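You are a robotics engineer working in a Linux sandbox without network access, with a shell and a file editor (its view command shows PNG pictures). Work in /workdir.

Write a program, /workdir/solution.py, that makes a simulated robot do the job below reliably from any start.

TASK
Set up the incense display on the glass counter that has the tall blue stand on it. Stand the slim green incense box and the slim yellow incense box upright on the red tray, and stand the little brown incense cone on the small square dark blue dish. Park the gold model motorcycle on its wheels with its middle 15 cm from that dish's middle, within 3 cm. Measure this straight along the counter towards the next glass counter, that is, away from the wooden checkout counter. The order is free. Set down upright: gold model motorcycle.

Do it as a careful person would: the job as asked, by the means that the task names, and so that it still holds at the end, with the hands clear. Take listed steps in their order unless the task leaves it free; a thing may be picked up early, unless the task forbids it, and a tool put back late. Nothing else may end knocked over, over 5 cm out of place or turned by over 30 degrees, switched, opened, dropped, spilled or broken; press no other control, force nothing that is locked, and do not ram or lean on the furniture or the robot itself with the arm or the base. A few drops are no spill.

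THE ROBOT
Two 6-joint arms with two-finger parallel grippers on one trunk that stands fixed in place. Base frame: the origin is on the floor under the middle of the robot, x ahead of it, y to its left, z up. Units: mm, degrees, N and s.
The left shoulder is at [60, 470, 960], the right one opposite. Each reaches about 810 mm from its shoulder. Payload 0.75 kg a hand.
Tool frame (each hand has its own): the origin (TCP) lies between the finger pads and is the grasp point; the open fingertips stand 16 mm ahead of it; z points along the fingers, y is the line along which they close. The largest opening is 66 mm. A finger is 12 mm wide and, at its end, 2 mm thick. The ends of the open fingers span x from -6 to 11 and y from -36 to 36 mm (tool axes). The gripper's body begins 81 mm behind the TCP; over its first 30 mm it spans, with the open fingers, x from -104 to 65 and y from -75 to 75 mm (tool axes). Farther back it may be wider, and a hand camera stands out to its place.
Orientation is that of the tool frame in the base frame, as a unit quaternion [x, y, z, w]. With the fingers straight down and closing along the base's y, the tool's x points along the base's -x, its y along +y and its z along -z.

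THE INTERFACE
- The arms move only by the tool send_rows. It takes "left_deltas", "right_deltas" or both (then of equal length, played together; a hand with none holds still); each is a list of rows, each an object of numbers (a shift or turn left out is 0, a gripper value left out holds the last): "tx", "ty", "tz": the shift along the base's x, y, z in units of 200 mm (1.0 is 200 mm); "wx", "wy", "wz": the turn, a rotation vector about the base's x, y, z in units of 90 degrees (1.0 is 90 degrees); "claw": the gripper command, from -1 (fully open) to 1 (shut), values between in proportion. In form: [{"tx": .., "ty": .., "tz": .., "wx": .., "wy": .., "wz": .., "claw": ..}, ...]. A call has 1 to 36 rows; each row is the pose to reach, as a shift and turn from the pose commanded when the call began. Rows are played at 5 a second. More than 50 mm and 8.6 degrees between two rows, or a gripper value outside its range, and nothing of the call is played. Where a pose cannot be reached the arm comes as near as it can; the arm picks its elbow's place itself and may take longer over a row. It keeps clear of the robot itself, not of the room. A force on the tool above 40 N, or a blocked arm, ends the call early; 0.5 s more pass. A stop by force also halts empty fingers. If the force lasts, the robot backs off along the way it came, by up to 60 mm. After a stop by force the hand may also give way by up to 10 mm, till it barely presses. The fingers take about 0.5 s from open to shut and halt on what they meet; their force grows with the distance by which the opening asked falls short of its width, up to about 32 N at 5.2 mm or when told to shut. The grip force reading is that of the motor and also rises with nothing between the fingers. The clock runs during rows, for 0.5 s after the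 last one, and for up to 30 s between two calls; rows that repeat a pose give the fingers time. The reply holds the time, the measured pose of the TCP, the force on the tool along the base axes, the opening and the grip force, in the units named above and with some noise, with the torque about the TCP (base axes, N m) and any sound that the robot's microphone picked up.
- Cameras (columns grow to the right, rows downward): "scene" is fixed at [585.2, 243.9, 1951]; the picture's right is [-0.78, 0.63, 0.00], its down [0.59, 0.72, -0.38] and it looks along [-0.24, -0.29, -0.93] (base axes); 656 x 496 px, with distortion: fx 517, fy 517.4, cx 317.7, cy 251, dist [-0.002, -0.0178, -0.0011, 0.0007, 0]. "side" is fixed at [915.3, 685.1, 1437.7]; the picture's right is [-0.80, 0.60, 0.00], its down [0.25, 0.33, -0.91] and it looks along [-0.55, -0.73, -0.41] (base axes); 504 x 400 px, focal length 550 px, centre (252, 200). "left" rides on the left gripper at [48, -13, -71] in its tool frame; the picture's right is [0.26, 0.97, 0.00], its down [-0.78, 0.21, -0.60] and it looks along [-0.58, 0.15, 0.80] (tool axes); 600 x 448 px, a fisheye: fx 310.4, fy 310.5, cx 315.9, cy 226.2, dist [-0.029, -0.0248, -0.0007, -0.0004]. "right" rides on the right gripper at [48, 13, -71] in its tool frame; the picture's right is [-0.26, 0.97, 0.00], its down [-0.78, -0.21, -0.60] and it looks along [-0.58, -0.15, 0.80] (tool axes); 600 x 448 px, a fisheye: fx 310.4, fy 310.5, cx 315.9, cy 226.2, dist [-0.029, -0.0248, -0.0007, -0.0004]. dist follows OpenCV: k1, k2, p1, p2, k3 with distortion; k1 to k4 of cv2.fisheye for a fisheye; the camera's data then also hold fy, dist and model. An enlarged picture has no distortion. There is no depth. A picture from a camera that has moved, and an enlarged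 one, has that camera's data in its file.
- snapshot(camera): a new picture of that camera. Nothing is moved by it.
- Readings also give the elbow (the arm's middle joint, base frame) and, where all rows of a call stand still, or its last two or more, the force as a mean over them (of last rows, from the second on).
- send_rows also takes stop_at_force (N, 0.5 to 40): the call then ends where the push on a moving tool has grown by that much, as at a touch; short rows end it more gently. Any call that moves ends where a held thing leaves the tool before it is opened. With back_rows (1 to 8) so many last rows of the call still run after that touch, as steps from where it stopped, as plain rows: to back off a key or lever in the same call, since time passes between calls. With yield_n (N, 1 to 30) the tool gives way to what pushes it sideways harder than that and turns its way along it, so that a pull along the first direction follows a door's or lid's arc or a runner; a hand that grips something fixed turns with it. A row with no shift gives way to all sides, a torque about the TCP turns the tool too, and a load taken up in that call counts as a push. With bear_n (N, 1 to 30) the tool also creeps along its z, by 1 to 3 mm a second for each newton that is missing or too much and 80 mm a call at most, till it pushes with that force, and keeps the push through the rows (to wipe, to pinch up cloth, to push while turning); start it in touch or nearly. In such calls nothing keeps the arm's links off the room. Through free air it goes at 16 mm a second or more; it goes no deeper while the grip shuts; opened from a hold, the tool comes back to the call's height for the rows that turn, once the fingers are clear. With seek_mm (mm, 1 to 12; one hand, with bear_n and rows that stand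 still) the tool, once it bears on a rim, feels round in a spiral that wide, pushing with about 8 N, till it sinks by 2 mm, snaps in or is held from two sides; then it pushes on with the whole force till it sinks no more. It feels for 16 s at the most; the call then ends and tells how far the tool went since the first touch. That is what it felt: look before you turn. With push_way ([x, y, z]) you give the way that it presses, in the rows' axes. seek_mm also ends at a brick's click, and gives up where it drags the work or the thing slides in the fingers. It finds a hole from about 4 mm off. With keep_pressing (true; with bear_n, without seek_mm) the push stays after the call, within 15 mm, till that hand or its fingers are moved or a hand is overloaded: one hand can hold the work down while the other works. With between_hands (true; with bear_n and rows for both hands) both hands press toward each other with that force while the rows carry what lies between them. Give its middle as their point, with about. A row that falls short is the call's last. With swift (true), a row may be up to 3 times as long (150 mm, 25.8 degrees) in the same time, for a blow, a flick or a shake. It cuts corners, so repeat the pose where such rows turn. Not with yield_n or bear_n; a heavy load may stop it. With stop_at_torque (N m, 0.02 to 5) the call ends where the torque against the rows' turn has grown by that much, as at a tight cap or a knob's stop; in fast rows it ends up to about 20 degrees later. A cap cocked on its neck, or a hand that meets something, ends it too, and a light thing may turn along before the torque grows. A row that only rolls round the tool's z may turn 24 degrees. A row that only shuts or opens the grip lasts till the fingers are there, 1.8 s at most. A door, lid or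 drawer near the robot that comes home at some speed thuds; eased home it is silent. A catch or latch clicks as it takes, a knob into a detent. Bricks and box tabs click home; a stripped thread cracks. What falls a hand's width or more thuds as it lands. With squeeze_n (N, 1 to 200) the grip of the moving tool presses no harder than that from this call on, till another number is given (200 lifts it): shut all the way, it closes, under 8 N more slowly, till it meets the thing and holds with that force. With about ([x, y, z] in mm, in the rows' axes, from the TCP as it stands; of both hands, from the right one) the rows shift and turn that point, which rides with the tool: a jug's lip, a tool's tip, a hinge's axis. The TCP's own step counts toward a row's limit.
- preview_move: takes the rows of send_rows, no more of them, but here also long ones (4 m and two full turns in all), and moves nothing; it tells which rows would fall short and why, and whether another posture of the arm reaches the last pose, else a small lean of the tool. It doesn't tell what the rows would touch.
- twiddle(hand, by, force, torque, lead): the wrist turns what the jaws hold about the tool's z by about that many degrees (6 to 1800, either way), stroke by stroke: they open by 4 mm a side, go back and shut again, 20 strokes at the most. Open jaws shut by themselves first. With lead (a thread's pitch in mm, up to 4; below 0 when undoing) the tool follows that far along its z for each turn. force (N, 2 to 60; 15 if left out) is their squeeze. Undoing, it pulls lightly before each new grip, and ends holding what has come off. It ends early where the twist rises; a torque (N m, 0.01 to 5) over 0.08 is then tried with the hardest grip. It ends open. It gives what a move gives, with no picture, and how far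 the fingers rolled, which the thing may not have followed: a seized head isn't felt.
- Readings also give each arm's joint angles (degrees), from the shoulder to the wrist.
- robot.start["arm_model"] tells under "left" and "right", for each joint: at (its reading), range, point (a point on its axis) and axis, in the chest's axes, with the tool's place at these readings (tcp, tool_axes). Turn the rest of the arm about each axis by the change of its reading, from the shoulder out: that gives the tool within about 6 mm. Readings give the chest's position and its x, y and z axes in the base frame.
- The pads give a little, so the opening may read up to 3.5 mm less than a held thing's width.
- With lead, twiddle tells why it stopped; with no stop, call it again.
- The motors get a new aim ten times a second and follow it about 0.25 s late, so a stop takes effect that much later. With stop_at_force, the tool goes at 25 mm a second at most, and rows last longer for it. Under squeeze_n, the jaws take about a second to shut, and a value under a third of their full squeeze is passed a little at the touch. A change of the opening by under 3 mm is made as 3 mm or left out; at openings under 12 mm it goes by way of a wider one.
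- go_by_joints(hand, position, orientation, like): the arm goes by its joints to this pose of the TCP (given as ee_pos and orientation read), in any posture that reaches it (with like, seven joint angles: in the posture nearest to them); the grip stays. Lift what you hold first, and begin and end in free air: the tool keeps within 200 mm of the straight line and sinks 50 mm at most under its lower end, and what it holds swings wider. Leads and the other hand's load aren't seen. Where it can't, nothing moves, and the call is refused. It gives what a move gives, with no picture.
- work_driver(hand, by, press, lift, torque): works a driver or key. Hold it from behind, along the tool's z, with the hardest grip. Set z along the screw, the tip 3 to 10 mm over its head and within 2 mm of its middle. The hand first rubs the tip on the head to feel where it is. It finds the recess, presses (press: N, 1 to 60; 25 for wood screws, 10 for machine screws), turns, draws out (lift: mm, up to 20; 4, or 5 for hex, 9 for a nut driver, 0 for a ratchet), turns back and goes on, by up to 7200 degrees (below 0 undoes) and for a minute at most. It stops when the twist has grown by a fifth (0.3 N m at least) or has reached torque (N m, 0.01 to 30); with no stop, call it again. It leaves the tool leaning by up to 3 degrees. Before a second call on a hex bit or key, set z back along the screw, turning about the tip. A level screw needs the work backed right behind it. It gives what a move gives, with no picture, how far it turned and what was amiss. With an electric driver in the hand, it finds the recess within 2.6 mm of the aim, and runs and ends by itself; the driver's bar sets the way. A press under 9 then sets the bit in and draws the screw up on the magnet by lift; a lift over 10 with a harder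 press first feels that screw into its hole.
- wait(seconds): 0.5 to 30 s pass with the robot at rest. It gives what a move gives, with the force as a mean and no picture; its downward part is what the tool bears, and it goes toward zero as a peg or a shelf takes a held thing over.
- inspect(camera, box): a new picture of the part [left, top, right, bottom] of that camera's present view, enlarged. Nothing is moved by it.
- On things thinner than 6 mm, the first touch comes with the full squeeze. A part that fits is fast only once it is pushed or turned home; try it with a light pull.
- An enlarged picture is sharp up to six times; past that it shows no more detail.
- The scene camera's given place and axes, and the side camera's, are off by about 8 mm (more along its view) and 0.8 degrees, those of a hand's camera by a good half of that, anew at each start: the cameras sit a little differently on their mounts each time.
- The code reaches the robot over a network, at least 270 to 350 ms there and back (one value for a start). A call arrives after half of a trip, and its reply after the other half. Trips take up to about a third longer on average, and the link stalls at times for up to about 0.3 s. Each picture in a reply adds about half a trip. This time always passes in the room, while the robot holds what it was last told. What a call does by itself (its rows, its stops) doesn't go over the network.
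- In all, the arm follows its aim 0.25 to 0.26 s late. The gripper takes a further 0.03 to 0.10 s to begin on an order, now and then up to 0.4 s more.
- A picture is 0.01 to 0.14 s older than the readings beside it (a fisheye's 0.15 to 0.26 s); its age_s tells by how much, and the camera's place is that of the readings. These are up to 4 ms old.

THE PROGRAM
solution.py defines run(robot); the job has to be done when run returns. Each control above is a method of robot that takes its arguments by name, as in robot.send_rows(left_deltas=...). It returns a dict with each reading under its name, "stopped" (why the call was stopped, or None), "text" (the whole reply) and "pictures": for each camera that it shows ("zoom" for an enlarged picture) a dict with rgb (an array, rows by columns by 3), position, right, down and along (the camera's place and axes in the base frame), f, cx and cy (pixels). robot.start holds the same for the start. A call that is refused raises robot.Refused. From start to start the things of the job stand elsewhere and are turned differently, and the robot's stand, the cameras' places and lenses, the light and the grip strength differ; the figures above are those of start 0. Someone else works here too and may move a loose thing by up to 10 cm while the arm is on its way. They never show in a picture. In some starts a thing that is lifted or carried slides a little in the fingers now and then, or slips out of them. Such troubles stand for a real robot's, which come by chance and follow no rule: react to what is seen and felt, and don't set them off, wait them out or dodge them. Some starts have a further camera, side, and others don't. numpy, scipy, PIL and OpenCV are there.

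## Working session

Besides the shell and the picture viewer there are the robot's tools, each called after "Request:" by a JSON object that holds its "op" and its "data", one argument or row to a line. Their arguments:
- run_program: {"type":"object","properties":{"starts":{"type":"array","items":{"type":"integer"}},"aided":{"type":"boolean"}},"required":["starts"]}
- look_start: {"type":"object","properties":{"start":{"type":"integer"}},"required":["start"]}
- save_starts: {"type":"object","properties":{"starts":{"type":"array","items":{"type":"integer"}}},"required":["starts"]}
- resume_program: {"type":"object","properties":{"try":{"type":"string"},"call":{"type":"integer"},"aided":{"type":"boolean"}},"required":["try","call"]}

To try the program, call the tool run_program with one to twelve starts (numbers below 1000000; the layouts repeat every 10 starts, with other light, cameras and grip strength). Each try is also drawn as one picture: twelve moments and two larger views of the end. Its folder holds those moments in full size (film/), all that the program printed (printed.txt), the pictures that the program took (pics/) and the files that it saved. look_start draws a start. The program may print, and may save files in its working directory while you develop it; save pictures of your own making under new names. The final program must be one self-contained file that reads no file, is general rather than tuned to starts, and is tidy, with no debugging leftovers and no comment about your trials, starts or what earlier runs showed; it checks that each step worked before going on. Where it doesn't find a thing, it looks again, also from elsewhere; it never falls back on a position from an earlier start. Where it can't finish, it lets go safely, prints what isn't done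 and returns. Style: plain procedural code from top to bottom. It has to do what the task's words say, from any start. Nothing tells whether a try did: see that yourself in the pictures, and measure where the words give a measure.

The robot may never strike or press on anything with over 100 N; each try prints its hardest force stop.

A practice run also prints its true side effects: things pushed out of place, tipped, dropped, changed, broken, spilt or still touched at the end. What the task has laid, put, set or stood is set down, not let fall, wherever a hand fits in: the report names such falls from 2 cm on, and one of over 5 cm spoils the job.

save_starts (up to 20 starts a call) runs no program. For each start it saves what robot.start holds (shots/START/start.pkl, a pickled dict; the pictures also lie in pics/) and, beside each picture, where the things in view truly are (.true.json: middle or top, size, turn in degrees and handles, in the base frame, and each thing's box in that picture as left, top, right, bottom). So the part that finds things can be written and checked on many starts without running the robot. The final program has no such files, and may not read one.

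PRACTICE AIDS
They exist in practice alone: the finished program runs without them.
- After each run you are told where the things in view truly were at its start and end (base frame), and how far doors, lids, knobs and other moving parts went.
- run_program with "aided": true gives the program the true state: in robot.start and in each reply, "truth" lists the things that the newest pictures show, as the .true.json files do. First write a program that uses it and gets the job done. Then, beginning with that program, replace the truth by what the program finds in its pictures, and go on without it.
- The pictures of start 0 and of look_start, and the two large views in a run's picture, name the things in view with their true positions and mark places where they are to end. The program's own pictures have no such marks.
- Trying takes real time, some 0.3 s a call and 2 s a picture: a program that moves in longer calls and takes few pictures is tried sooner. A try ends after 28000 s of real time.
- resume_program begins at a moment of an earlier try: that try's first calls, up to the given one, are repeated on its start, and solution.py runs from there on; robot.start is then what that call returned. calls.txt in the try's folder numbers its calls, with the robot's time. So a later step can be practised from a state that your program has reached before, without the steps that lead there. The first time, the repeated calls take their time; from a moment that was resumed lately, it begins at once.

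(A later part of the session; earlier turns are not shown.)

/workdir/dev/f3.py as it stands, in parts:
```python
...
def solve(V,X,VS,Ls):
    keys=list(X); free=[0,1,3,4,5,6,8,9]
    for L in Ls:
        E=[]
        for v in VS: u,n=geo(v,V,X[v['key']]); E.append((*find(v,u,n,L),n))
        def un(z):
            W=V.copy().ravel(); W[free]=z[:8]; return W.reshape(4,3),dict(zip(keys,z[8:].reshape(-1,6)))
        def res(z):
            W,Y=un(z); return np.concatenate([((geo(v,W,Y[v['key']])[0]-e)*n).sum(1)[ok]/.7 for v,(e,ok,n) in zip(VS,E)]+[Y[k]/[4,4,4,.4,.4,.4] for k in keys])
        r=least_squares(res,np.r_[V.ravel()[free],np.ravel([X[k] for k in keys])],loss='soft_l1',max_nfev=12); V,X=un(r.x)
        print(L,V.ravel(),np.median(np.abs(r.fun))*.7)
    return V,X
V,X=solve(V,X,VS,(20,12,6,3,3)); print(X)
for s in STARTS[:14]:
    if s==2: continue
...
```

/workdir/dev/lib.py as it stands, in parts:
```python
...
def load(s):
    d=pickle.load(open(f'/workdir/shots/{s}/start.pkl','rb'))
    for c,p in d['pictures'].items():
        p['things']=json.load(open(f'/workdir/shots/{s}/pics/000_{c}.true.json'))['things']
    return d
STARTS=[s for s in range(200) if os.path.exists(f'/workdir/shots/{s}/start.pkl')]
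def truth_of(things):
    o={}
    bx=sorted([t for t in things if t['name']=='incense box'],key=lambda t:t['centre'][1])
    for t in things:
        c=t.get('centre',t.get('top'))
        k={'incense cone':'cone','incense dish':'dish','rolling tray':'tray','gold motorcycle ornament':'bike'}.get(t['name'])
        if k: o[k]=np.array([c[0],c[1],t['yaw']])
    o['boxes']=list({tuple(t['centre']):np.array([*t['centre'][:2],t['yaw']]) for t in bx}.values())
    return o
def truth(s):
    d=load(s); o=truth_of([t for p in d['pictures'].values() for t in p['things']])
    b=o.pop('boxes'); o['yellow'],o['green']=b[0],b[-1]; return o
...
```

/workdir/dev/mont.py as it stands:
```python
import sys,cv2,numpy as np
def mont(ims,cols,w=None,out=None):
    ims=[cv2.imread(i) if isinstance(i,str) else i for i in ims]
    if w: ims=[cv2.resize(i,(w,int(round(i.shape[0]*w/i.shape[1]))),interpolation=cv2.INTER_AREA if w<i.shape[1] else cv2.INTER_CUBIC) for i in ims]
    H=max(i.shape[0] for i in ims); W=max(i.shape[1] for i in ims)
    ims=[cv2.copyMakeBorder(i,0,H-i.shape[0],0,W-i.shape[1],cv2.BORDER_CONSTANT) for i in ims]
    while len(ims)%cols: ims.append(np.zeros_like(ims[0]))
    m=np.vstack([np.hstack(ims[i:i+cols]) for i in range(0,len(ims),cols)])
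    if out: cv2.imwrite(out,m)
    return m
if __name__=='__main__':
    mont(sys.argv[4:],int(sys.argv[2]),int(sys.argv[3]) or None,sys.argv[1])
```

View /workdir/v/a.png

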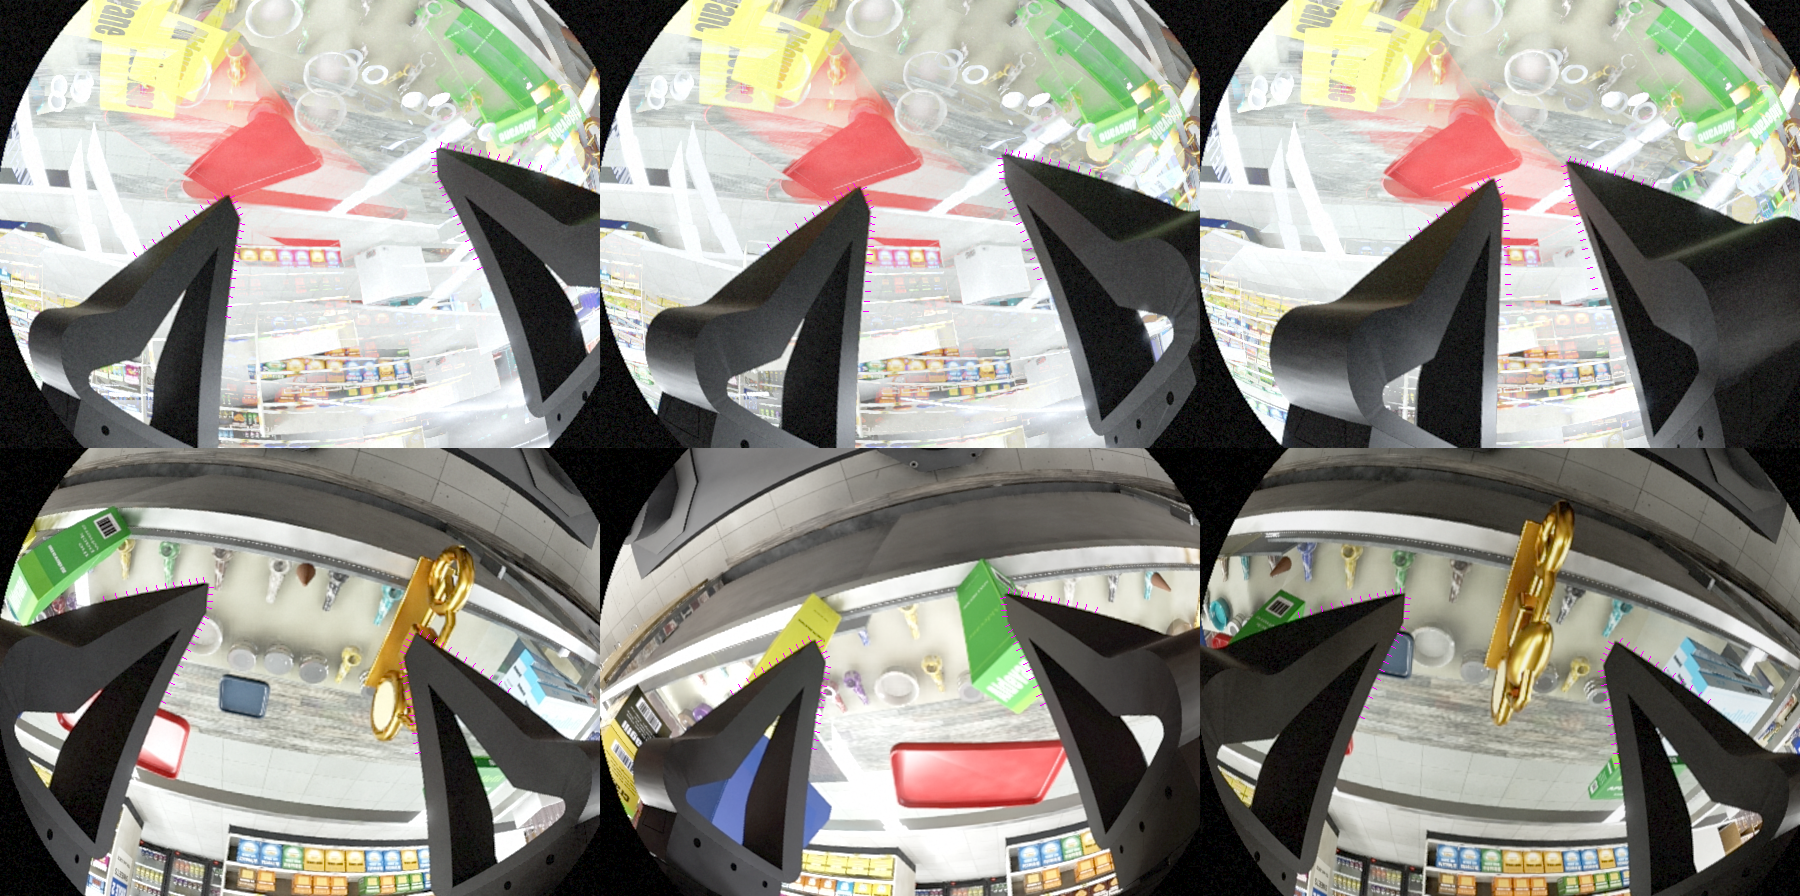

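```bash
cd /workdir/dev && sed -i 's/free=\[0,1,3,4,5,6,8,9\]/free=[0,1,3,4,5,6,7,8,9,10]/; s/z\[:8\]/z[:10]/; s/z\[8:\]/z[10:]/; s/V=np.array(\[\[12,13,-22\].*\]\]); X=/V=np.array([[18.3,14,-22],[10.3,0,15.5],[-.3,0,16],[-6.8,1,-22.]]); X=/; s/(20,12,6,3,3)/(12,6,3,3)/; s/STARTS\[:14\]/STARTS[:26]/; s/max_nfev=12/max_nfev=20,x_scale="jac"/' f3.py && time python3 f3.py | awk 'NR<10 || NR%4==0 || /^\[/'
```

```text
12 [ 17.06  16.66 -22.     8.98   0.01  17.34  -0.8   -0.26  16.74 -12.99   2.85 -22.  ] 0.3122168209823304
6 [ 15.65  14.88 -22.     8.7    0.1   12.3   -1.15  -0.23  11.39 -13.09   3.08 -22.  ] 0.2481851015757564
3 [ 17.12  17.63 -22.     8.76   0.09  18.88  -1.12  -0.22  18.03 -14.95   3.56 -22.  ] 0.23567968970677322
3 [ 15.29  13.87 -22.     8.66   0.11  10.17  -1.21  -0.2    9.3  -11.98   2.76 -22.  ] 0.26884952325190625
{(2, 'right'): array([ 0.93, -7.03, -2.44,  0.06, -0.13, -0.02]), (2, 'left'): array([-0.93, -7.67, -8.18,  0.32,  0.06, -0.09])}
6 [ 17.13  15.89 -22.     9.55   0.15  15.05  -0.29  -0.26  14.1  -12.97   3.24 -22.  ] 0.15346770757156825
3 [ 17.06  16.1  -22.     9.57   0.16  15.13  -0.26  -0.25  14.24 -13.06   3.23 -22.  ] 0.15405300286372822
3 [ 17.06  16.1  -22.     9.58   0.16  15.13  -0.25  -0.25  14.23 -13.06   3.24 -22.  ] 0.15750767792884288
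(2, 'right') [ 1.71 -6.94  2.53  0.11 -0.06  0.  ]
(0, 'right') [ 3.64  0.78 -5.33 -0.06 -0.29 -0.02]
(3, 'right') [-3.79 -2.55  1.34 -0.96 -0.42 -1.05]
(5, 'right') [ 1.97 -1.48 -2.57 -0.51  0.29  0.76]
(7, 'right') [ 0.31 -1.77  4.71  0.36  0.54  0.2 ]
(9, 'right') [ 0.86 -3.91  5.64 -0.01  0.19  0.05]
(11, 'right') [-2.74  1.17 -4.53 -0.24  0.16 -0.37]
(13, 'right') [ 2.38 -4.48 -1.88  0.04 -0.08 -0.85]
(15, 'right') [ 4.79  1.89 -2.38 -0.07 -0.1   0.67]
(17, 'right') [-2.71 -4.61  0.95  0.42  0.36  0.74]
(19, 'right') [-0.5  -2.69 -2.92  0.39 -0.21  0.35]
(21, 'right') [ 5.75  2.55  3.65  0.01 -0.08  0.45]
(24, 'right') [ 0.65 -2.65  4.77 -0.23  0.06  0.26]
(26, 'right') [ 0.33  0.67 -4.89 -0.03 -0.4   0.59]
[-0.04 -0.42 -0.01 -0.08  0.   -0.04] [3.43 3.89 3.55 0.29 0.29 0.6 ]
real	1m34.988s
user	1m40.732s
sys	0m0.311s
```

```bash
mkdir -p /workdir/src && cd /workdir/src && cat > p1_geometry.py <<'EOF'
"""Set up the incense display: both boxes on the tray, the cone on the dish, the motorcycle beside it.

Things are found by fitting their outlines to the pictures. One Kalman filter holds their poses
together with the errors of the cameras and of the arms, so every look also calibrates the robot.
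Lengths are in mm and angles in radians; poses are 4 x 4 matrices.
"""
import itertools

import cv2
import numpy as np
from scipy.spatial.transform import Rotation

DEG = np.pi / 180
GLASS = 935.0                       # height of the counter's top
FLOOR = 4.0                         # thickness of the floor of the tray and of the dish
PARKING = np.array([0.0, 150.0])    # from the dish towards the next counter, on the robot's left
HANDS = ("left", "right")
BOXES = ("green box", "yellow box")
LOOSE = BOXES + ("cone", "motorcycle")
THINGS = ("stand", "tray", "dish") + LOOSE


# ---------------------------------------------------------------- poses

def unit(v):
    return v / (np.linalg.norm(v, axis=-1, keepdims=True) + 1e-12)


def wrap(angle):
    return (angle + np.pi) % (2 * np.pi) - np.pi


def frame(position=(0, 0, 0), turn=(0, 0, 0)):
    """Poses from positions and rotation vectors."""
    position, turn = np.broadcast_arrays(np.asarray(position, float), np.asarray(turn, float))
    pose = np.zeros(position.shape[:-1] + (4, 4))
    pose[..., :3, :3] = Rotation.from_rotvec(turn.reshape(-1, 3).copy()).as_matrix().reshape(position.shape + (3,))
    pose[..., :3, 3] = position
    pose[..., 3, 3] = 1
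    return pose


def spin(axis, angle):
    """Turns about the x (0), y (1) or z (2) axis."""
    pose = np.zeros(np.shape(angle) + (4, 4)) + np.eye(4)
    i, j = (axis + 1) % 3, (axis + 2) % 3
    pose[..., i, i] = pose[..., j, j] = np.cos(angle)
    pose[..., j, i] = np.sin(angle)
    pose[..., i, j] = -np.sin(angle)
    return pose


def invert(pose):
    return np.linalg.inv(pose)


def nudge(pose, step):
    """Shift a pose by step[:3] and turn it about its origin by step[3:], in its parent's axes."""
    moved = frame(turn=step[..., 3:]) @ pose
    moved[..., :3, 3] = pose[..., :3, 3] + step[..., :3]
    return moved


def step_between(start, end):
    """The step that nudges start to end."""
    turn = end[..., :3, :3] @ np.swapaxes(start[..., :3, :3], -1, -2)
    shift = end[..., :3, 3] - start[..., :3, 3]
    return np.concatenate([shift, Rotation.from_matrix(turn.reshape(-1, 3, 3)).as_rotvec().reshape(shift.shape)], -1)


def carry(pose, points):
    return points @ np.swapaxes(pose[..., :3, :3], -1, -2) + pose[..., None, :3, 3]


def tool_pose(position, heading, tilt):
    """Fingers leaning from straight down towards the heading, closing horizontally."""
    return frame(position) @ spin(2, heading) @ spin(1, np.pi - np.asarray(tilt))


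# ---------------------------------------------------------------- shapes

def block(xs, ys, zs):
    return np.array(list(itertools.product(xs, ys, zs)), float)


def rim(half_x, half_y, radius, z):
    """A level rectangle with round corners."""
    a = (np.arange(24) + 0.5) * 15 * DEG
    return np.c_[np.sign(np.cos(a)) * (half_x - radius) + radius * np.cos(a),
                 np.sign(np.sin(a)) * (half_y - radius) + radius * np.sin(a), np.full(24, z)]


def ellipsoid(centre, radii, ring=0.0):
    """An ellipsoid; with ring, the hull of a wheel of that radius with such a tyre."""
    a, b = np.mgrid[0:360:15, -90:91:30].reshape(2, -1) * DEG
    return centre + np.c_[(ring + radii[0] * np.cos(b)) * np.cos(a), radii[1] * np.sin(b),
                          (ring + radii[2] * np.cos(b)) * np.sin(a)]


def rod(start, end, radius):
    return np.vstack([ellipsoid(np.array(p, float), [radius] * 3)[::5] for p in (start, end)])


BOX = [block((-20, 20), (-20, 20), (0, 140))]
SHAPE = {   # convex parts, with the origin under the middle of the foot
    "stand": [np.r_[block((-130, 130), (-100, 100), (0, 50)), block((-130, -65), (-100, 100), [350])]],
    "tray": [np.r_[rim(130, 85, 18, 17), rim(126, 81, 16, 0)]],
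    "dish": [np.r_[rim(30, 30, 8, 8.5), rim(28, 28, 7, 0)]],
    "green box": BOX,
    "yellow box": BOX,
    "cone": [np.r_[rim(9, 9, 9, 0), rim(1.3, 1.3, 1.3, 32)]],
    "motorcycle": [block((-80, 80), (-20, 20), (0, 3)),
                   ellipsoid([-73, 0, 35], [6, 6, 6], 24), ellipsoid([68, 0, 38], [6, 6, 6], 29),
                   ellipsoid([0, 0, 82], [29, 15, 14]), block((-22, 22), (-14, 14), (22, 56)),
                   rod((55, 0, 70), (38, 0, 98), 4), rod((38, 0, 98), (10, 0, 100), 4),
                   rod((-73, 0, 60), (-20, 0, 72), 5), rod((38, 0, 80), (28, 0, 22), 4)],
}
SYMMETRY = {"stand": 1, "tray": 2, "dish": 4, "green box": 4, "yellow box": 4, "cone": 24, "motorcycle": 1}
DETAIL = {"stand": 12, "tray": 12, "dish": 6, "green box": 6, "yellow box": 6, "cone": 2.5, "motorcycle": 4,
          "fingers": 1}             # how far a first guess of the outline may be off
COLOUR = {  # hue and its tolerance in degrees, least saturation, least brightness
    "stand": (226, 14, 0.45, 0.05),
    "tray": (358, 11, 0.40, 0.15),
    "dish": (214, 14, 0.25, 0.04),
    "green box": (110, 30, 0.35, 0.08),
    "yellow box": (56, 9, 0.40, 0.20),
    "cone": (18, 8, 0.33, 0.06),
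    "motorcycle": (38, 14, 0.60, 0.08),
}
FINGER_TIP = np.array([[9.6, 0.15, 15.1], [-0.25, -0.25, 14.2], [17.1, 16.1, -22], [-13.1, 3.2, -22]])
FINGER_ROOT = np.r_[block((-14, 18), (1, 18), [-18]), block((-24, 24), (4, 42), (-36, -66))]


def finger_parts(part, opening):
    return [(part + [0, opening / 2, 0]) * [1, side, 1] for side in (1, -1)]


def bounds(name):
    points = np.vstack(SHAPE[name])
    return points.min(0), points.max(0)


def middle(name, pose):
    return carry(pose, np.mean(bounds(name), axis=0)[None])[..., 0, :]


# ---------------------------------------------------------------- the arms

SHOULDER = {"left": np.array([60.0, 470.0, 960.0]), "right": np.array([60.0, -470.0, 960.0])}
UPPER_ARM, FOREARM, HAND_LENGTH = np.array([59.55, 0.0, 300.0]), 300.0, 200.0
JOINT_RANGE = np.array([[-170, -95, 22, -165, 12, -168], [170, 65, 165, 165, 120, 168]]) * DEG


def forward(base, q):
    """The poses of the elbow and of the tool at joint angles q."""
    q = np.moveaxis(q, -1, 0)
    elbow = base @ spin(2, q[0]) @ spin(1, q[1]) @ frame(UPPER_ARM) @ spin(1, q[2])
    wrist = elbow @ frame((0, 0, FOREARM)) @ spin(2, q[3]) @ spin(1, q[4]) @ spin(2, q[5])
    return elbow, wrist @ frame((0, 0, HAND_LENGTH))


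def inverse(hand, pose):
    """The joint angles, elbow up, at which the motors read this pose of the tool."""
    wrist = pose[..., :3, 3] - HAND_LENGTH * pose[..., :3, 2] - SHOULDER[hand]
    upper, span = np.linalg.norm(UPPER_ARM), np.linalg.norm(wrist, axis=-1)
    swing = np.arctan2(wrist[..., 1], wrist[..., 0])
    slope = np.arccos(wrist[..., 2] / span)
    lift = slope - np.arccos(np.clip((upper ** 2 + span ** 2 - FOREARM ** 2) / (2 * upper * span), -1, 1))
    drop = slope + np.arccos(np.clip((FOREARM ** 2 + span ** 2 - upper ** 2) / (2 * FOREARM * span), -1, 1))
    lift = lift - np.arctan2(UPPER_ARM[0], UPPER_ARM[2])
    rest = spin(1, -drop) @ spin(2, -swing) @ pose
    return np.stack([swing, lift, drop - lift, np.arctan2(rest[..., 1, 2], rest[..., 0, 2]),
                     np.arccos(np.clip(rest[..., 2, 2], -1, 1)), np.arctan2(rest[..., 2, 1], -rest[..., 2, 0])], -1)


def levers(q):
    """How far the upper arm, the forearm and the hand reach out horizontally."""
    pitch = np.cumsum(q[..., [1, 2, 4]], -1) + [np.arctan2(UPPER_ARM[0], UPPER_ARM[2]), 0, 0]
    return np.moveaxis(np.sin(pitch) * [np.linalg.norm(UPPER_ARM), FOREARM, HAND_LENGTH], -1, 0)


EOF
cat > p2_filter.py <<'EOF'
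# ---------------------------------------------------------------- what is known, and how well

def spread(shift, turn):
    """Six standard deviations from shifts in mm and turns in degrees."""
    return np.r_[np.broadcast_to(shift, 3), np.broadcast_to(turn, 3) * DEG]


PRIOR = {"scene": spread(9, 0.7), "side": spread(9, 0.7)}
PRIOR.update({name: spread(0, 0) for name in THINGS})
for _hand in HANDS:
    PRIOR[_hand + " joints"] = np.array([0.8, 0.8, 1.0, 2.5, 2.5, 2.5]) * DEG
    PRIOR[_hand + " sag"] = np.array([0.5, 0.5, 0.5]) * DEG
    PRIOR[_hand + " base"] = spread(4, 0.5)
    PRIOR[_hand + " tool"] = spread(1, 0.3)
    PRIOR[_hand + " mount"] = spread(3.7, 0.45)
SLOT = {key: slice(end - len(PRIOR[key]), end)
        for key, end in zip(PRIOR, np.cumsum([len(v) for v in PRIOR.values()]))}
FOUND = spread((60, 60, 0.3), (0.15, 0.15, 30))     # a thing that may stand anywhere near
IN_HAND = spread((6, 0.8, 6), (1.5, 8, 1.5))        # a thing that may have slid between the pads


def camera_frame(picture):
    u, _, vt = np.linalg.svd(np.array([picture["right"], picture["down"], picture["along"]], float).T)
    pose = frame(picture["position"])
    pose[:3, :3] = u @ vt
    return pose


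def tool_reading(reply, hand):
    return frame(reply[hand + "_ee_pos"], Rotation.from_quat(reply[hand + "_orientation"]).as_rotvec())


def white_balance(rgb):
    """Channel gains that make the picture's near greys grey."""
    pixels = rgb[::3, ::3].reshape(-1, 3).astype(float)
    pixels = pixels[(pixels.max(1) < 240) & (pixels.min(1) > 30)]
    gains = np.ones(3)
    for tint in (0.35, 0.25, 0.15, 0.1):
        grey = pixels[np.ptp(pixels * gains, axis=1) < tint * (pixels * gains).max(1)]
        if len(grey):
            gains = grey.mean() / grey.mean(0)
    return gains


def new_world(robot):
    start = robot.start
    deviation = np.concatenate(list(PRIOR.values()))
    world = {
        "robot": robot, "error": np.zeros(len(deviation)), "covariance": np.diag(deviation ** 2),
        "pose": {}, "holder": {}, "joints": {}, "opening": {},
        "slack": {hand: np.zeros(6) for hand in HANDS},
        "gains": {camera: white_balance(picture["rgb"]) for camera, picture in start["pictures"].items()},
        "mount": {hand: invert(tool_reading(start, hand)) @ camera_frame(start["pictures"][hand]) for hand in HANDS},
    }
    note_readings(world, start)
    return world


def note_joints(world, hand, q):
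    """Take new joint readings; the farther the arm has gone, the less its last calibration holds."""
    travel = np.linalg.norm(q - world["joints"].get(hand, q))
    drift = SLOT[hand + " tool"]
    world["covariance"][drift, drift] += np.diag(spread(1.3, 0.3) ** 2) * travel
    world["joints"][hand] = q


def note_readings(world, reply):
    for hand in HANDS:
        note_joints(world, hand, inverse(hand, tool_reading(reply, hand)))
        world["opening"][hand] = reply[hand + "_grip_width"]


def true_links(world, hand, q=None, error=None):
    """Where elbow and tool truly are at the joint readings q."""
    q = world["joints"][hand] if q is None else q
    error = world["error"] if error is None else error
    base, sag, drift = (error[..., SLOT[hand + part]] for part in (" base", " sag", " tool"))
    upper, fore, tool = levers(q)
    q = q + error[..., SLOT[hand + " joints"]]
    q[..., [1, 2, 4]] += sag * np.stack([(upper + fore - 400) / 300, (fore - 280) / 300, (tool - 100) / 200], -1)
    elbow, tool = forward(frame(SHOULDER[hand] + base[..., :3], base[..., 3:]), q)
    return elbow, tool @ frame(drift[..., :3], drift[..., 3:])


def true_tool(world, hand, q=None, error=None):
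    return true_links(world, hand, q, error)[1]


def joints_for(world, hand, pose, rounds=3):
    """The joint readings at which the tool truly has this pose."""
    aim = pose
    for _ in range(rounds):
        q = inverse(hand, aim)
        aim = forward(frame(SHOULDER[hand]), q)[1] @ invert(true_tool(world, hand, q)) @ pose
    return inverse(hand, aim)


def camera_pose(world, view, error=None):
    error = world["error"] if error is None else error
    camera = view["camera"]
    if camera in HANDS:
        mount = nudge(world["mount"][camera], error[..., SLOT[camera + " mount"]])
        return true_tool(world, camera, view["joints"], error) @ mount
    return nudge(view["given"], error[..., SLOT[camera]])


def pose_of(world, name, error=None):
    error = world["error"] if error is None else error
    pose = nudge(world["pose"][name], error[..., SLOT[name]])
    hand = world["holder"].get(name)
    return true_tool(world, hand, error=error) @ pose if hand else pose


def set_pose(world, name, pose, deviation, holder=None):
    """Begin anew with a thing at this pose, standing or in a hand."""
    slot = SLOT[name]
    world["error"][slot] = world["covariance"][slot] = world["covariance"][:, slot] = 0
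    world["covariance"][slot, slot] = np.diag(deviation ** 2)
    world["pose"][name] = invert(true_tool(world, holder)) @ pose if holder else pose
    world["holder"][name] = holder


def expectation(world, view, locate):
    """The pose that locate(error) has in a camera's frame, and its derivative by the errors."""
    errors = world["error"] + 1e-5 * np.eye(len(world["error"]) + 1, len(world["error"]))
    poses = invert(camera_pose(world, view, errors)) @ locate(errors)
    return poses[-1], step_between(poses[-1], poses[:-1]).T / 1e-5


def learn(world, view, locate, seen, noise, gate=40):
    """Kalman update with a pose seen in a camera's frame; refused if it is too unlikely."""
    expected, slope = expectation(world, view, locate)
    surprise = step_between(expected, seen[0]) + seen[1]
    covariance = world["covariance"]
    weight = np.linalg.inv(slope @ covariance @ slope.T + noise)
    if surprise @ weight @ surprise > gate:
        return False
    gain = covariance @ slope.T @ weight
    keep = np.eye(len(covariance)) - gain @ slope
    world["error"] = world["error"] + gain @ surprise
    world["covariance"] = keep @ covariance @ keep.T + gain @ noise @ gain.T
    return True


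EOF
cat > p3_vision.py <<'EOF'
# ---------------------------------------------------------------- pictures

def lens(view, points):
    """Directions in the camera's frame as distorted image coordinates of focal length 1."""
    x, y, z = np.moveaxis(points, -1, 0)
    k = view.get("dist")
    if view.get("model") == "fisheye":
        r = np.hypot(x, y) + 1e-9
        angle = np.minimum(np.arctan2(r, z), 1.4)
        scale = angle * np.polyval([*k[3::-1], 1], angle ** 2) / r
        return np.stack([x * scale, y * scale], -1)
    a, b = x / np.maximum(z, 1e-3), y / np.maximum(z, 1e-3)
    if k is not None:
        r2 = np.minimum(a * a + b * b, 1.5)
        scale = np.polyval([k[4], k[1], k[0], 1], r2) + 2 * np.clip(k[2] * b + k[3] * a, -0.1, 0.1)
        a, b = a * scale + k[3] * r2, b * scale + k[2] * r2
    return np.stack([a, b], -1)


def project(view, points):
    return np.clip(lens(view, points) * view["focal"] + view["centre"], -1e4, 1e4)


def rays(view, pixels):
    """Unit directions in the camera's frame through these pixels."""
    wanted = (pixels - view["centre"]) / view["focal"]
    guess = wanted
    for _ in range(10):
        r = np.linalg.norm(guess, axis=-1, keepdims=True) + 1e-9
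        angle = np.minimum(r, 1.4) if view.get("model") == "fisheye" else np.arctan(r)
        direction = np.concatenate([guess / r * np.sin(angle), np.cos(angle)], -1)
        guess = guess + wanted - lens(view, direction)
    return direction


def sample(image, pixels):
    pixels = pixels.astype(np.float32)
    return cv2.remap(image, pixels[..., 0], pixels[..., 1], cv2.INTER_LINEAR, borderMode=cv2.BORDER_REPLICATE)


def make_view(world, camera, picture):
    """A picture with its lens, its colour masks and the joint readings at which it was taken."""
    view = {key: picture[key] for key in ("dist", "model") if key in picture}
    image = cv2.GaussianBlur((picture["rgb"] * world["gains"][camera] / 255).astype(np.float32), (0, 0), 0.7)
    hue, saturation, value = cv2.split(cv2.cvtColor(image, cv2.COLOR_RGB2HSV))
    mask = {name: ((abs((hue - h + 180) % 360 - 180) < dh) & (saturation > s) & (value > v)).astype(np.float32)
            for name, (h, dh, s, v) in COLOUR.items()}
    mask["fingers"] = -1.3 * np.log(image.mean(2) + 0.04)
    view.update(camera=camera, image=image, mask=mask, given=camera_frame(picture),
                focal=np.array([picture["f"], picture.get("fy", picture["f"])]),
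                centre=np.array([picture["cx"], picture["cy"]]))
    if camera in HANDS:
        view["joints"] = inverse(camera, view["given"] @ invert(world["mount"][camera]))
    return view


def take(world, camera, around=None, reach=None):
    """A new view from a camera, enlarged to the given reach around a point if there is one."""
    robot = world["robot"]
    if around is None:
        view = make_view(world, camera, robot.snapshot(camera=camera)["pictures"][camera])
        if camera in HANDS:
            note_joints(world, camera, view["joints"])
        return view
    whole = make_view(world, camera, robot.start["pictures"][camera])
    point = carry(invert(camera_pose(world, whole)), around[None])[0]
    size = np.array(whole["image"].shape[1::-1])
    half = np.minimum(size / size[1] * reach * whole["focal"] / np.linalg.norm(point), size / 2)
    centre = np.clip(project(whole, point), half, size - half)
    box = [int(v) for v in (*(centre - half), *(centre + half))]
    return make_view(world, camera, robot.inspect(camera=camera, box=box)["pictures"]["zoom"])


# ---------------------------------------------------------------- outlines (in the camera's frame)

def silhouette(points):
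    """The corners of a convex part's outline in their order, and the outward normals of its sides."""
    axis = unit(unit(points).mean(0))
    across = unit(np.cross(axis, [0.6, 0.8, 0.01]))
    flat = points @ np.c_[across, np.cross(axis, across)] / np.maximum(points @ axis, 1.0)[:, None]
    corners = points[cv2.convexHull(1000 * flat.astype(np.float32), returnPoints=False).ravel()]
    normals = unit(np.cross(corners, np.roll(corners, -1, 0)))
    return corners, normals * -np.sign((normals @ axis).sum())


def along_outline(corners, count):
    """Points evenly spread round an outline, and the sides that they lie on."""
    following = np.roll(corners, -1, 0)
    ends = np.r_[0, np.cumsum(np.linalg.norm(unit(following) - unit(corners), axis=1))]
    place = np.interp((np.arange(count) + 0.5) / count * ends[-1], ends, np.arange(len(ends)))
    side = np.minimum(place.astype(int), len(corners) - 1)
    near, far = (np.linalg.norm(c[side], axis=1) for c in (corners, following))
    share = (place - side) * near / ((place - side) * near + (1 - place + side) * far)
    return corners[side] + share[:, None] * (following - corners)[side], side


def outline(view, parts, pose, count=80):
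    """Points on the outline of several convex parts, their pixels and the outward directions there."""
    shapes = [silhouette(carry(pose, part)) for part in parts]
    points, normals = [], []
    for corners, sides in shapes:
        own, side = along_outline(corners, max(count // len(parts), 24))
        free = np.ones(len(own), bool)
        for other in shapes:
            if other[0] is not corners:
                free &= (own @ other[1].T).max(1) > 1.5
        points.append(own[free])
        normals.append(sides[side][free])
    points, normals = np.vstack(points), np.vstack(normals)
    pixels = project(view, points)
    tangent = unit(project(view, points + 0.1 * np.cross(normals, unit(points))) - pixels)
    return points, pixels, tangent[:, ::-1] * [-1, 1]


def paint(view, image, parts, pose, margin):
    for part in parts:
        points = carry(pose, part)
        if points[:, 2].max() > 0:
            polygon = project(view, along_outline(silhouette(points)[0], 60)[0]).round().astype(np.int32)
            cv2.fillPoly(image, [polygon], 1)
            cv2.polylines(image, [polygon], True, 1, 2 * margin + 1)


def hidden(world, view, name=None):
    """The pixels in which a thing can't be seen; with no name, those that don't show the room."""
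    eye = invert(camera_pose(world, view))
    image = np.ones(view["image"].shape[:2], np.float32)
    image[4:-4, 4:-4] = 0
    camera = view["camera"]
    if view.get("model") == "fisheye":
        rows, columns = np.indices(image.shape)
        image[np.hypot(columns - view["centre"][0], rows - view["centre"][1]) > 0.98 * view["focal"][0]] = 1
    for hand in HANDS:
        tool, opening = eye @ true_tool(world, hand, view.get("joints") if hand == camera else None), world["opening"][hand]
        if hand == camera:
            paint(view, image, finger_parts(FINGER_ROOT, opening), tool, 6)
            if name != "fingers":
                paint(view, image, finger_parts(FINGER_TIP, opening), tool, 4)
        elif camera not in HANDS:
            centres, radii = arm_spheres(*true_links(world, hand), opening)
            centres = carry(eye, centres)
            for centre, pixel, radius in zip(centres, project(view, centres), radii):
                if centre[2] > 100:
                    cv2.circle(image, tuple(int(v) for v in pixel), int(radius * view["focal"][0] / centre[2]), 1, -1)
    if name != "fingers":
        distance = {other: np.linalg.norm(middle(other, eye @ pose_of(world, other))) for other in world["pose"]}
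        for other in distance:
            in_front = name in (None, "tray", "dish") or distance[other] < distance.get(name, 0)
            if other != name and in_front and (other in LOOSE or name is None and other != "stand"):
                paint(view, image, SHAPE[other], eye @ pose_of(world, other), 3)
    return image


def best_shift(view, name, parts, pose, covered, reach):
    """Slide an outline over the picture by up to reach pixels: how well it fits at best, and where."""
    points, pixels, outward = outline(view, parts, pose, 48)
    depth = max(1.5, DETAIL[name] * view["focal"][0] / np.linalg.norm(points, axis=1).mean())
    steps = int(np.clip(reach / (0.6 * depth), 1, 20))
    shifts = np.mgrid[-steps:steps + 1, -steps:steps + 1].reshape(2, -1).T * reach / steps
    tried = pixels + shifts[:, None]
    contrast = sum(np.clip(sample(view["mask"][name], tried - d * outward)
                           - sample(view["mask"][name], tried + d * outward), -1, 1) for d in (depth, depth / 2)) / 2
    visible = 1 - sample(covered, tried)
    score = (contrast * visible).sum(1) / (0.7 * visible.sum(1) + 0.3 * len(pixels))
    score -= 0.02 * np.linalg.norm(shifts, axis=1) / reach
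    return score.max(), shifts[score.argmax()]


def find_edges(view, name, pixels, outward, reach):
    """Where the thing's colour ends along each outward direction, and whether it does."""
    offsets = np.arange(-reach - 3, reach + 4)
    profile = sample(view["mask"][name], pixels[:, None] + offsets[:, None] * outward[:, None])
    drop = np.lib.stride_tricks.sliding_window_view(profile, 7, axis=1) @ np.array([1, 1, 1, 0, -1, -1, -1]) / 3
    best = (drop - 0.2 * abs(offsets[3:-3]) / reach).argmax(1)
    edges = pixels + (best - reach)[:, None] * outward
    colours = sample(view["image"], edges[:, None] + np.linspace(-3, 3, 25)[:, None] * outward[:, None])
    inner, outer = colours[:, :3].mean(1, keepdims=True), colours[:, -3:].mean(1, keepdims=True)
    share = ((colours - outer) * (inner - outer)).sum(2) / (((inner - outer) ** 2).sum(2) + 1e-9)
    edges = edges + (np.clip(share, 0, 1).mean(1, keepdims=True) - 0.5) * 6.25 * outward
    return edges, drop[np.arange(len(best)), best] > 0.6


def fit_outline(view, name, parts, guess, freedom, covered):
    """Fit a pose to the edges, with freedom as the covariance of the guess.

    Gives the pose, the step and covariance that the edges alone would ask for, the share of the
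    visible outline that lies on an edge and the share of the outline that is visible.
    """
    pose, stiffness = guess, np.linalg.inv(freedom)
    detail = DETAIL[name] * view["focal"][0] / np.linalg.norm(carry(guess, np.vstack(parts).mean(0)[None]))
    for reach in np.ceil(np.clip(detail * np.array([2, 1.4, 1, 0.6, 0.4, 0.2, 0.2]), 3, 40)).astype(int):
        points, pixels, outward = outline(view, parts, pose)
        edges, found = find_edges(view, name, pixels, outward, reach)
        visible = sample(covered, pixels[None])[0] < 0.5
        found &= visible & (sample(covered, edges[None])[0] < 0.5)
        ray = rays(view, edges)
        normal = unit(np.cross(rays(view, edges + outward[:, ::-1] * [-1, 1]), ray))
        pixel_size = np.linalg.norm(points, axis=1) / view["focal"][0]
        noise = np.hypot(0.5 * pixel_size, 0.3)
        miss = (normal * points).sum(1) / noise
        slope = np.c_[normal, np.cross(points - pose[:3, 3], normal)] / noise[:, None]
        step, scale = np.zeros(6), np.maximum(2.0, (reach - 3) * pixel_size / noise / 2)
        for _ in range(4):
            weight = 0.3 * found / (1 + ((miss + slope @ step) / scale) ** 2) ** 2
            step = -np.linalg.solve(slope.T * weight @ slope + stiffness,
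                                    slope.T * weight @ miss + stiffness @ step_between(guess, pose))
        pose = nudge(pose, step)
    miss = miss + slope @ step
    slope = np.c_[slope, np.ones(len(slope))]       # blur may swell or shrink the whole outline
    covariance = np.linalg.inv(slope.T * weight @ slope + np.diag(np.r_[spread(300, 60), 0.6] ** -2))
    wish = -covariance @ (slope.T * weight @ miss)
    return {"pose": pose, "wish": wish[:6], "noise": covariance[:6, :6], "visible": visible.mean(),
            "match": (found & (abs(miss) < 3)).sum() / max(visible.sum(), 12)}


EOF
cat > ../dev/t_shape.py <<'EOF'
import sys,types,pickle
sys.path.insert(0,'/workdir/dev')
from lib import load,truth,STARTS
from mont import mont
src=''.join(open(f'/workdir/src/{f}').read() for f in ('p1_geometry.py','p2_filter.py','p3_vision.py'))
exec(src)
np.set_printoptions(precision=2,suppress=True,linewidth=170)
d=load(0); w=new_world(types.SimpleNamespace(start=d))
v=make_view(w,'left',d['pictures']['left'])
eye=invert(camera_pose(w,v)); T=truth(0)
pose=eye@frame([*T['green'][:2],935],[0,0,T['green'][2]*DEG])
P,u,n=outline(v,BOX,pose); print(((u-u.mean(0))*n).sum(1).min())
e,f=find_edges(v,'green box',u,n,10); ray=rays(v,e); print(np.abs(project(v,ray)-e).max())
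nm=unit(np.cross(rays(v,e+n[:,::-1]*[-1,1]),ray)); print((nm*(rays(v,e+n)-ray)).sum(1)[:5]*310)
q=inverse('left',tool_reading(d,'left')); print(q/DEG,d['left_joint angles'],step_between(forward(frame(SHOULDER['left']),q)[1],tool_reading(d,'left')))
print(tool_pose([0,0,0],0,0)[:3,:3],tool_pose([0,0,0],0,30*DEG)[:3,2])
EOF
python3 ../dev/t_shape.py
```

```text
15.973278644842637
0.0006494316346437046
[1.47 1.48 1.47 1.48 1.47]
[-50.04   9.24  63.62   0.02 107.88 -49.92] [50.0, 9.2, 0.0, 63.7, 0.0, 107.9, 49.9] [ 0.  0.  0. -0. -0.  0.]
[[-1.  0.  0.]
 [ 0.  1.  0.]
 [-0.  0. -1.]] [ 0.5   0.   -0.87]
```

```bash
cd /workdir/src && cat > p4_looking.py <<'EOF'
# ---------------------------------------------------------------- looking

def level_view(world, view):
    """Correct a camera's orientation from straight lines, which mostly run along the room's axes."""
    grey = cv2.cvtColor(np.clip(view["image"] * 255, 0, 255).astype(np.uint8), cv2.COLOR_RGB2GRAY)
    lines = cv2.createLineSegmentDetector().detect(grey)[0]
    if lines is None:
        return
    lines = lines.reshape(-1, 2, 2).astype(float)
    length = np.linalg.norm(lines[:, 1] - lines[:, 0], axis=1)
    useful = (length > 12) & (sample(hidden(world, view), lines).min(1) < 0.5)
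    if useful.sum() < 20:
        return
    ends, length = rays(view, lines[useful]), length[useful]
    planes = unit(np.cross(ends[:, 0], ends[:, 1]))
    camera = camera_pose(world, view)
    turned = camera[:3, :3]
    for scale in np.repeat([4, 2.5, 1.5, 1, 0.7], 3) * DEG:
        normals = planes @ turned.T
        axis = abs(normals).argmin(1)
        miss = normals[np.arange(len(axis)), axis]
        weight = np.minimum(length, 80) / (1 + (miss / scale / np.maximum(1, 25 / length)) ** 2) ** 2
        weight *= np.sort(abs(normals), 1)[:, 1] > 3 * scale
        slope = np.cross(normals, np.eye(3)[axis])
        firmness = slope.T * weight @ slope + 2 * np.eye(3)
        turned = Rotation.from_rotvec(-np.linalg.solve(firmness, slope.T * weight @ miss)).as_matrix() @ turned
    seen, noise = np.eye(4), np.diag(spread(1e4, 0.25) ** 2)
    seen[:3, :3] = turned.T
    noise[3:, 3:] += turned.T @ np.linalg.inv(firmness) @ turned * (5 * DEG) ** 2
    learn(world, view, lambda error: frame(camera[:3, 3]), (seen, 0), noise, gate=16)


def in_camera(eye, deviation):
    """The covariance, in a camera's axes, of deviations along the room's axes."""
    turn = np.kron(np.eye(2), eye[:3, :3])
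    return turn * deviation ** 2 @ turn.T


def slide(view, name, parts, guess, freedom, covered, reach):
    """Move a guess to where its outline fits the picture best: the score and the new guess."""
    score, shift = best_shift(view, name, parts, guess, covered, reach)
    centre = carry(guess, np.vstack(parts).mean(0)[None])[0]
    ray = rays(view, project(view, centre) + shift)
    pull = np.linalg.solve(freedom[:3, :3], ray)
    return score, nudge(guess, np.r_[ray * (pull @ centre) / (pull @ ray) - centre, 0, 0, 0])


def follow(world, view, name, parts, locate, leeway):
    """Fit an outline near where it is expected; None if that place isn't in sight."""
    guess, slope = expectation(world, view, locate)
    covered = hidden(world, view, name)
    if (sample(covered, outline(view, parts, guess)[1][None]) < 0.5).mean() < 0.25:
        return None
    freedom = slope @ world["covariance"] @ slope.T + in_camera(invert(camera_pose(world, view)), leeway)
    reach = 2.5 * np.sqrt(np.trace(freedom[:3, :3]) / 2) * view["focal"][0] / np.linalg.norm(guess[:3, 3])
    guess = slide(view, name, parts, guess, freedom, covered, reach)[1]
    return fit_outline(view, name, parts, guess, freedom, covered)


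def accept(world, view, locate, fit, gate=40):
    noise = fit["noise"] + np.diag(spread(0.5, 0.3) ** 2)
    return learn(world, view, locate, (fit["pose"], fit["wish"]), noise, gate)


def sight_fingers(world, view):
    """Correct the place of a hand's camera from where the fingertips appear."""
    hand = view["camera"]

    def locate(error):
        return true_tool(world, hand, view["joints"], error)

    if world["opening"][hand] > 25 and hand not in world["holder"].values():
        fit = follow(world, view, "fingers", finger_parts(FINGER_TIP, world["opening"][hand]), locate, spread(1, 0.2))
        if fit and fit["match"] > 0.5:
            accept(world, view, locate, fit)


def support(world, point):
    """The height of what lies under a point of the counter."""
    for name in ("tray", "dish"):
        if name in world["pose"] and margin_inside(world, name, point) > 0:
            return GLASS + FLOOR
    return GLASS


def margin_inside(world, name, points):
    """How far points lie inside the rim of the tray or the dish, seen from above."""
    local = carry(invert(pose_of(world, name)), np.atleast_2d(points))
    return (bounds(name)[1][:2] - 4 - abs(local[..., :2])).min(-1).squeeze()


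def settle(world, name, pose):
    """The nearest pose in which a thing rests on what is under it."""
    ups = np.array([rest[2, :3] for rest in RESTS[name]])
    up = pose[:3, :3] @ ups[(ups @ pose[2, :3]).argmax()]
    centre = middle(name, pose)
    pose = nudge(pose, np.r_[0, 0, 0, unit(np.cross(up, [0, 0, 1])) * np.arccos(min(up[2], 1))])
    pose[:3, 3] += centre - middle(name, pose)
    pose[2, 3] += (support(world, centre) if name in LOOSE else GLASS) - carry(pose, np.vstack(SHAPE[name]))[:, 2].min()
    return pose


def adopt(world, view, name, fit):
    """Take a fit as the sight of a thing: at its known place, or else at a new one."""
    def locate(error):
        return pose_of(world, name, error)

    if name in world["pose"]:
        expected = invert(camera_pose(world, view)) @ pose_of(world, name)
        twins = fit["pose"] @ spin(2, np.arange(SYMMETRY[name]) * 2 * np.pi / SYMMETRY[name])
        fit = dict(fit, pose=twins[(twins[:, :3, :3] * expected[:3, :3]).sum((1, 2)).argmax()])
        if accept(world, view, locate, fit):
            return "seen"
    if world["holder"].get(name):
        return "missing"
    set_pose(world, name, settle(world, name, camera_pose(world, view) @ fit["pose"]), FOUND)
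    accept(world, view, locate, fit, np.inf)
    return "moved"


def track(world, view, name):
    """Look for a known thing at its place: "seen", "moved", "missing" or "hidden"."""
    fit = follow(world, view, name, SHAPE[name], lambda error: pose_of(world, name, error), spread((3, 3, 1), (0.5, 0.5, 5)))
    if fit is None or fit["visible"] < 0.25:
        return "hidden"
    return adopt(world, view, name, fit) if fit["match"] > 0.55 else "missing"


def candidates(world, view, name):
    """Fits of a thing wherever its colour shows on the counter."""
    eye, covered = invert(camera_pose(world, view)), hidden(world, view, name)
    size = np.ptp(bounds(name), axis=0)[0]
    radius = np.linalg.norm(size) / 2
    cell = radius / 8
    grid = np.moveaxis(np.mgrid[240:860:cell, -900:650:cell], 0, -1)
    heights = {round(middle(name, settle(world, name, rest))[2]) for rest in RESTS[name]}
    seeds = []
    for height in heights:
        points = np.dstack([grid, np.full(grid.shape[:2], height)])
        pixels = project(view, carry(eye, points))
        colour = sample(view["mask"][name], pixels) * (1 - sample(covered, pixels))
        blob = cv2.GaussianBlur(colour, (0, 0), 3) - cv2.GaussianBlur(colour, (0, 0), 9)
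        peaks = (blob == cv2.dilate(blob, np.ones((9, 9)))) & (blob > 0.06)
        seeds += [(height, point) for point in points[peaks][np.argsort(-blob[peaks])[:5]]]
    freedom = in_camera(eye, spread((30, 30, 4), (0.7, 0.7, 15)))
    guesses = []
    for (height, point), rest in itertools.product(seeds, RESTS[name]):
        if height != round(middle(name, settle(world, name, rest))[2]):
            continue
        turn = 2 * np.pi / (SYMMETRY[name] if rest[2, 2] > 0.9 else 1)
        reach = 0.6 * radius * view["focal"][0] / np.linalg.norm(carry(eye, point[None]))
        tried = []
        for yaw in np.arange(0, turn, 2 * DETAIL[name] / np.hypot(*np.ptp(carry(rest, np.vstack(SHAPE[name])), axis=0)[:2] / 2)):
            pose = spin(2, yaw) @ rest
            pose[:3, 3] += point - middle(name, pose)
            tried.append(slide(view, name, SHAPE[name], eye @ settle(world, name, pose), freedom, covered, reach))
        guesses += sorted(tried, key=lambda guess: -guess[0])[:2]
    guesses = sorted(guesses, key=lambda guess: -guess[0])[:5]
    return [dict(fit_outline(view, name, SHAPE[name], guess, freedom, covered), score=score) for score, guess in guesses if score > 0.25]


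def merit(fit):
    return fit["match"] * min(1, 0.5 + fit["visible"])


EOF
python3 - <<'EOF'
s=open('/workdir/src/p1_geometry.py').read()
s=s.replace('DETAIL = {','RESTS = {name: [np.eye(4)] for name in THINGS}\nDETAIL = {')
open('/workdir/src/p1_geometry.py','w').write(s)
EOF
cat > ../dev/t_base.py <<'EOF'
import sys,types,pickle,time,glob,json
sys.path.insert(0,'/workdir/dev')
from lib import load,truth,STARTS
from mont import mont
import os
exec(compile(''.join(open(f).read() for f in sorted(glob.glob('/workdir/src/p[0-9]*.py'))),'core','exec'))
np.set_printoptions(precision=1,suppress=True,linewidth=170)
KEY={'green box':'green','yellow box':'yellow','cone':'cone','dish':'dish','tray':'tray','motorcycle':'bike'}
STAND={0:(590,-470),1:(590,-370),2:(540,-520),3:(590,-470),4:(540,-320),5:(590,-470),6:(540,-620),7:(540,-420),8:(540,-420),9:(540,-420)}
def true_poses(s):
    T=truth(s); o={n:frame([*T[k][:2],935],[0,0,(T[k][2]+(180 if k=='bike' else 0))*DEG]) for n,k in KEY.items() if k in T}
    o['stand']=frame([*STAND[s%10],935]); return o
def drawn(view,items,sc=1):
    im=np.clip(view['image'][...,::-1],0,1)**.75; im=cv2.resize((im*255).astype(np.uint8),None,fx=sc,fy=sc)
    for parts,pose,col in items:
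        if carry(pose,np.vstack(parts))[:,2].min()<0: continue
        for a in (outline(view,parts,pose,120)[1]+.5)*sc-.5: cv2.circle(im,(int(a[0]*16),int(a[1]*16)),10,col,-1,cv2.LINE_AA,4)
    return im
EOF
cat > ../dev/t1.py <<'EOF'
from t_base import *
ims=[]
for s in STARTS[:10]:
    d=load(s); w=new_world(types.SimpleNamespace(start=d)); T=true_poses(s)
    v=make_view(w,'scene',d['pictures']['scene']); level_view(w,v); items=[]; o=f'{s}'
    for n in THINGS:
        if n=='cone': continue
        t0=time.time(); c=sorted(candidates(w,v,n),key=lambda f:-merit(f))
        E=[(np.linalg.norm((camera_pose(w,v)@f['pose'])[:2,3]-T[n][:2,3]),f) for f in c]
        good=[f for e,f in E if e<40]; bad=[f for e,f in E if e>=40]
        o+=f' | {n[:4]} '+('%.2f/%.2f'%(good[0]['match'],good[0]['visible']) if good else '----')+(' x%.2f/%.2f'%(bad[0]['match'],bad[0]['visible']) if bad else '')+' %.1fs'%(time.time()-t0)
        if c and merit(c[0])>.5: adopt(w,v,n,c[0]); items.append((SHAPE[n],c[0]['pose'],(255,0,255)))
    print(o); ims.append(drawn(v,items))
mont(ims[:9],3,None,'../v/a.png')
EOF
cd ../dev && python3 t1.py
```

```text
Traceback (most recent call last):
  File "/workdir/dev/t1.py", line 5, in <module>
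    v=make_view(w,'scene',d['pictures']['scene']); level_view(w,v); items=[]; o=f'{s}'
                                                   ~~~~~~~~~~^^^^^
  File "core", line 552, in level_view
  File "core", line 466, in hidden
NameError: name 'arm_spheres' is not defined
```

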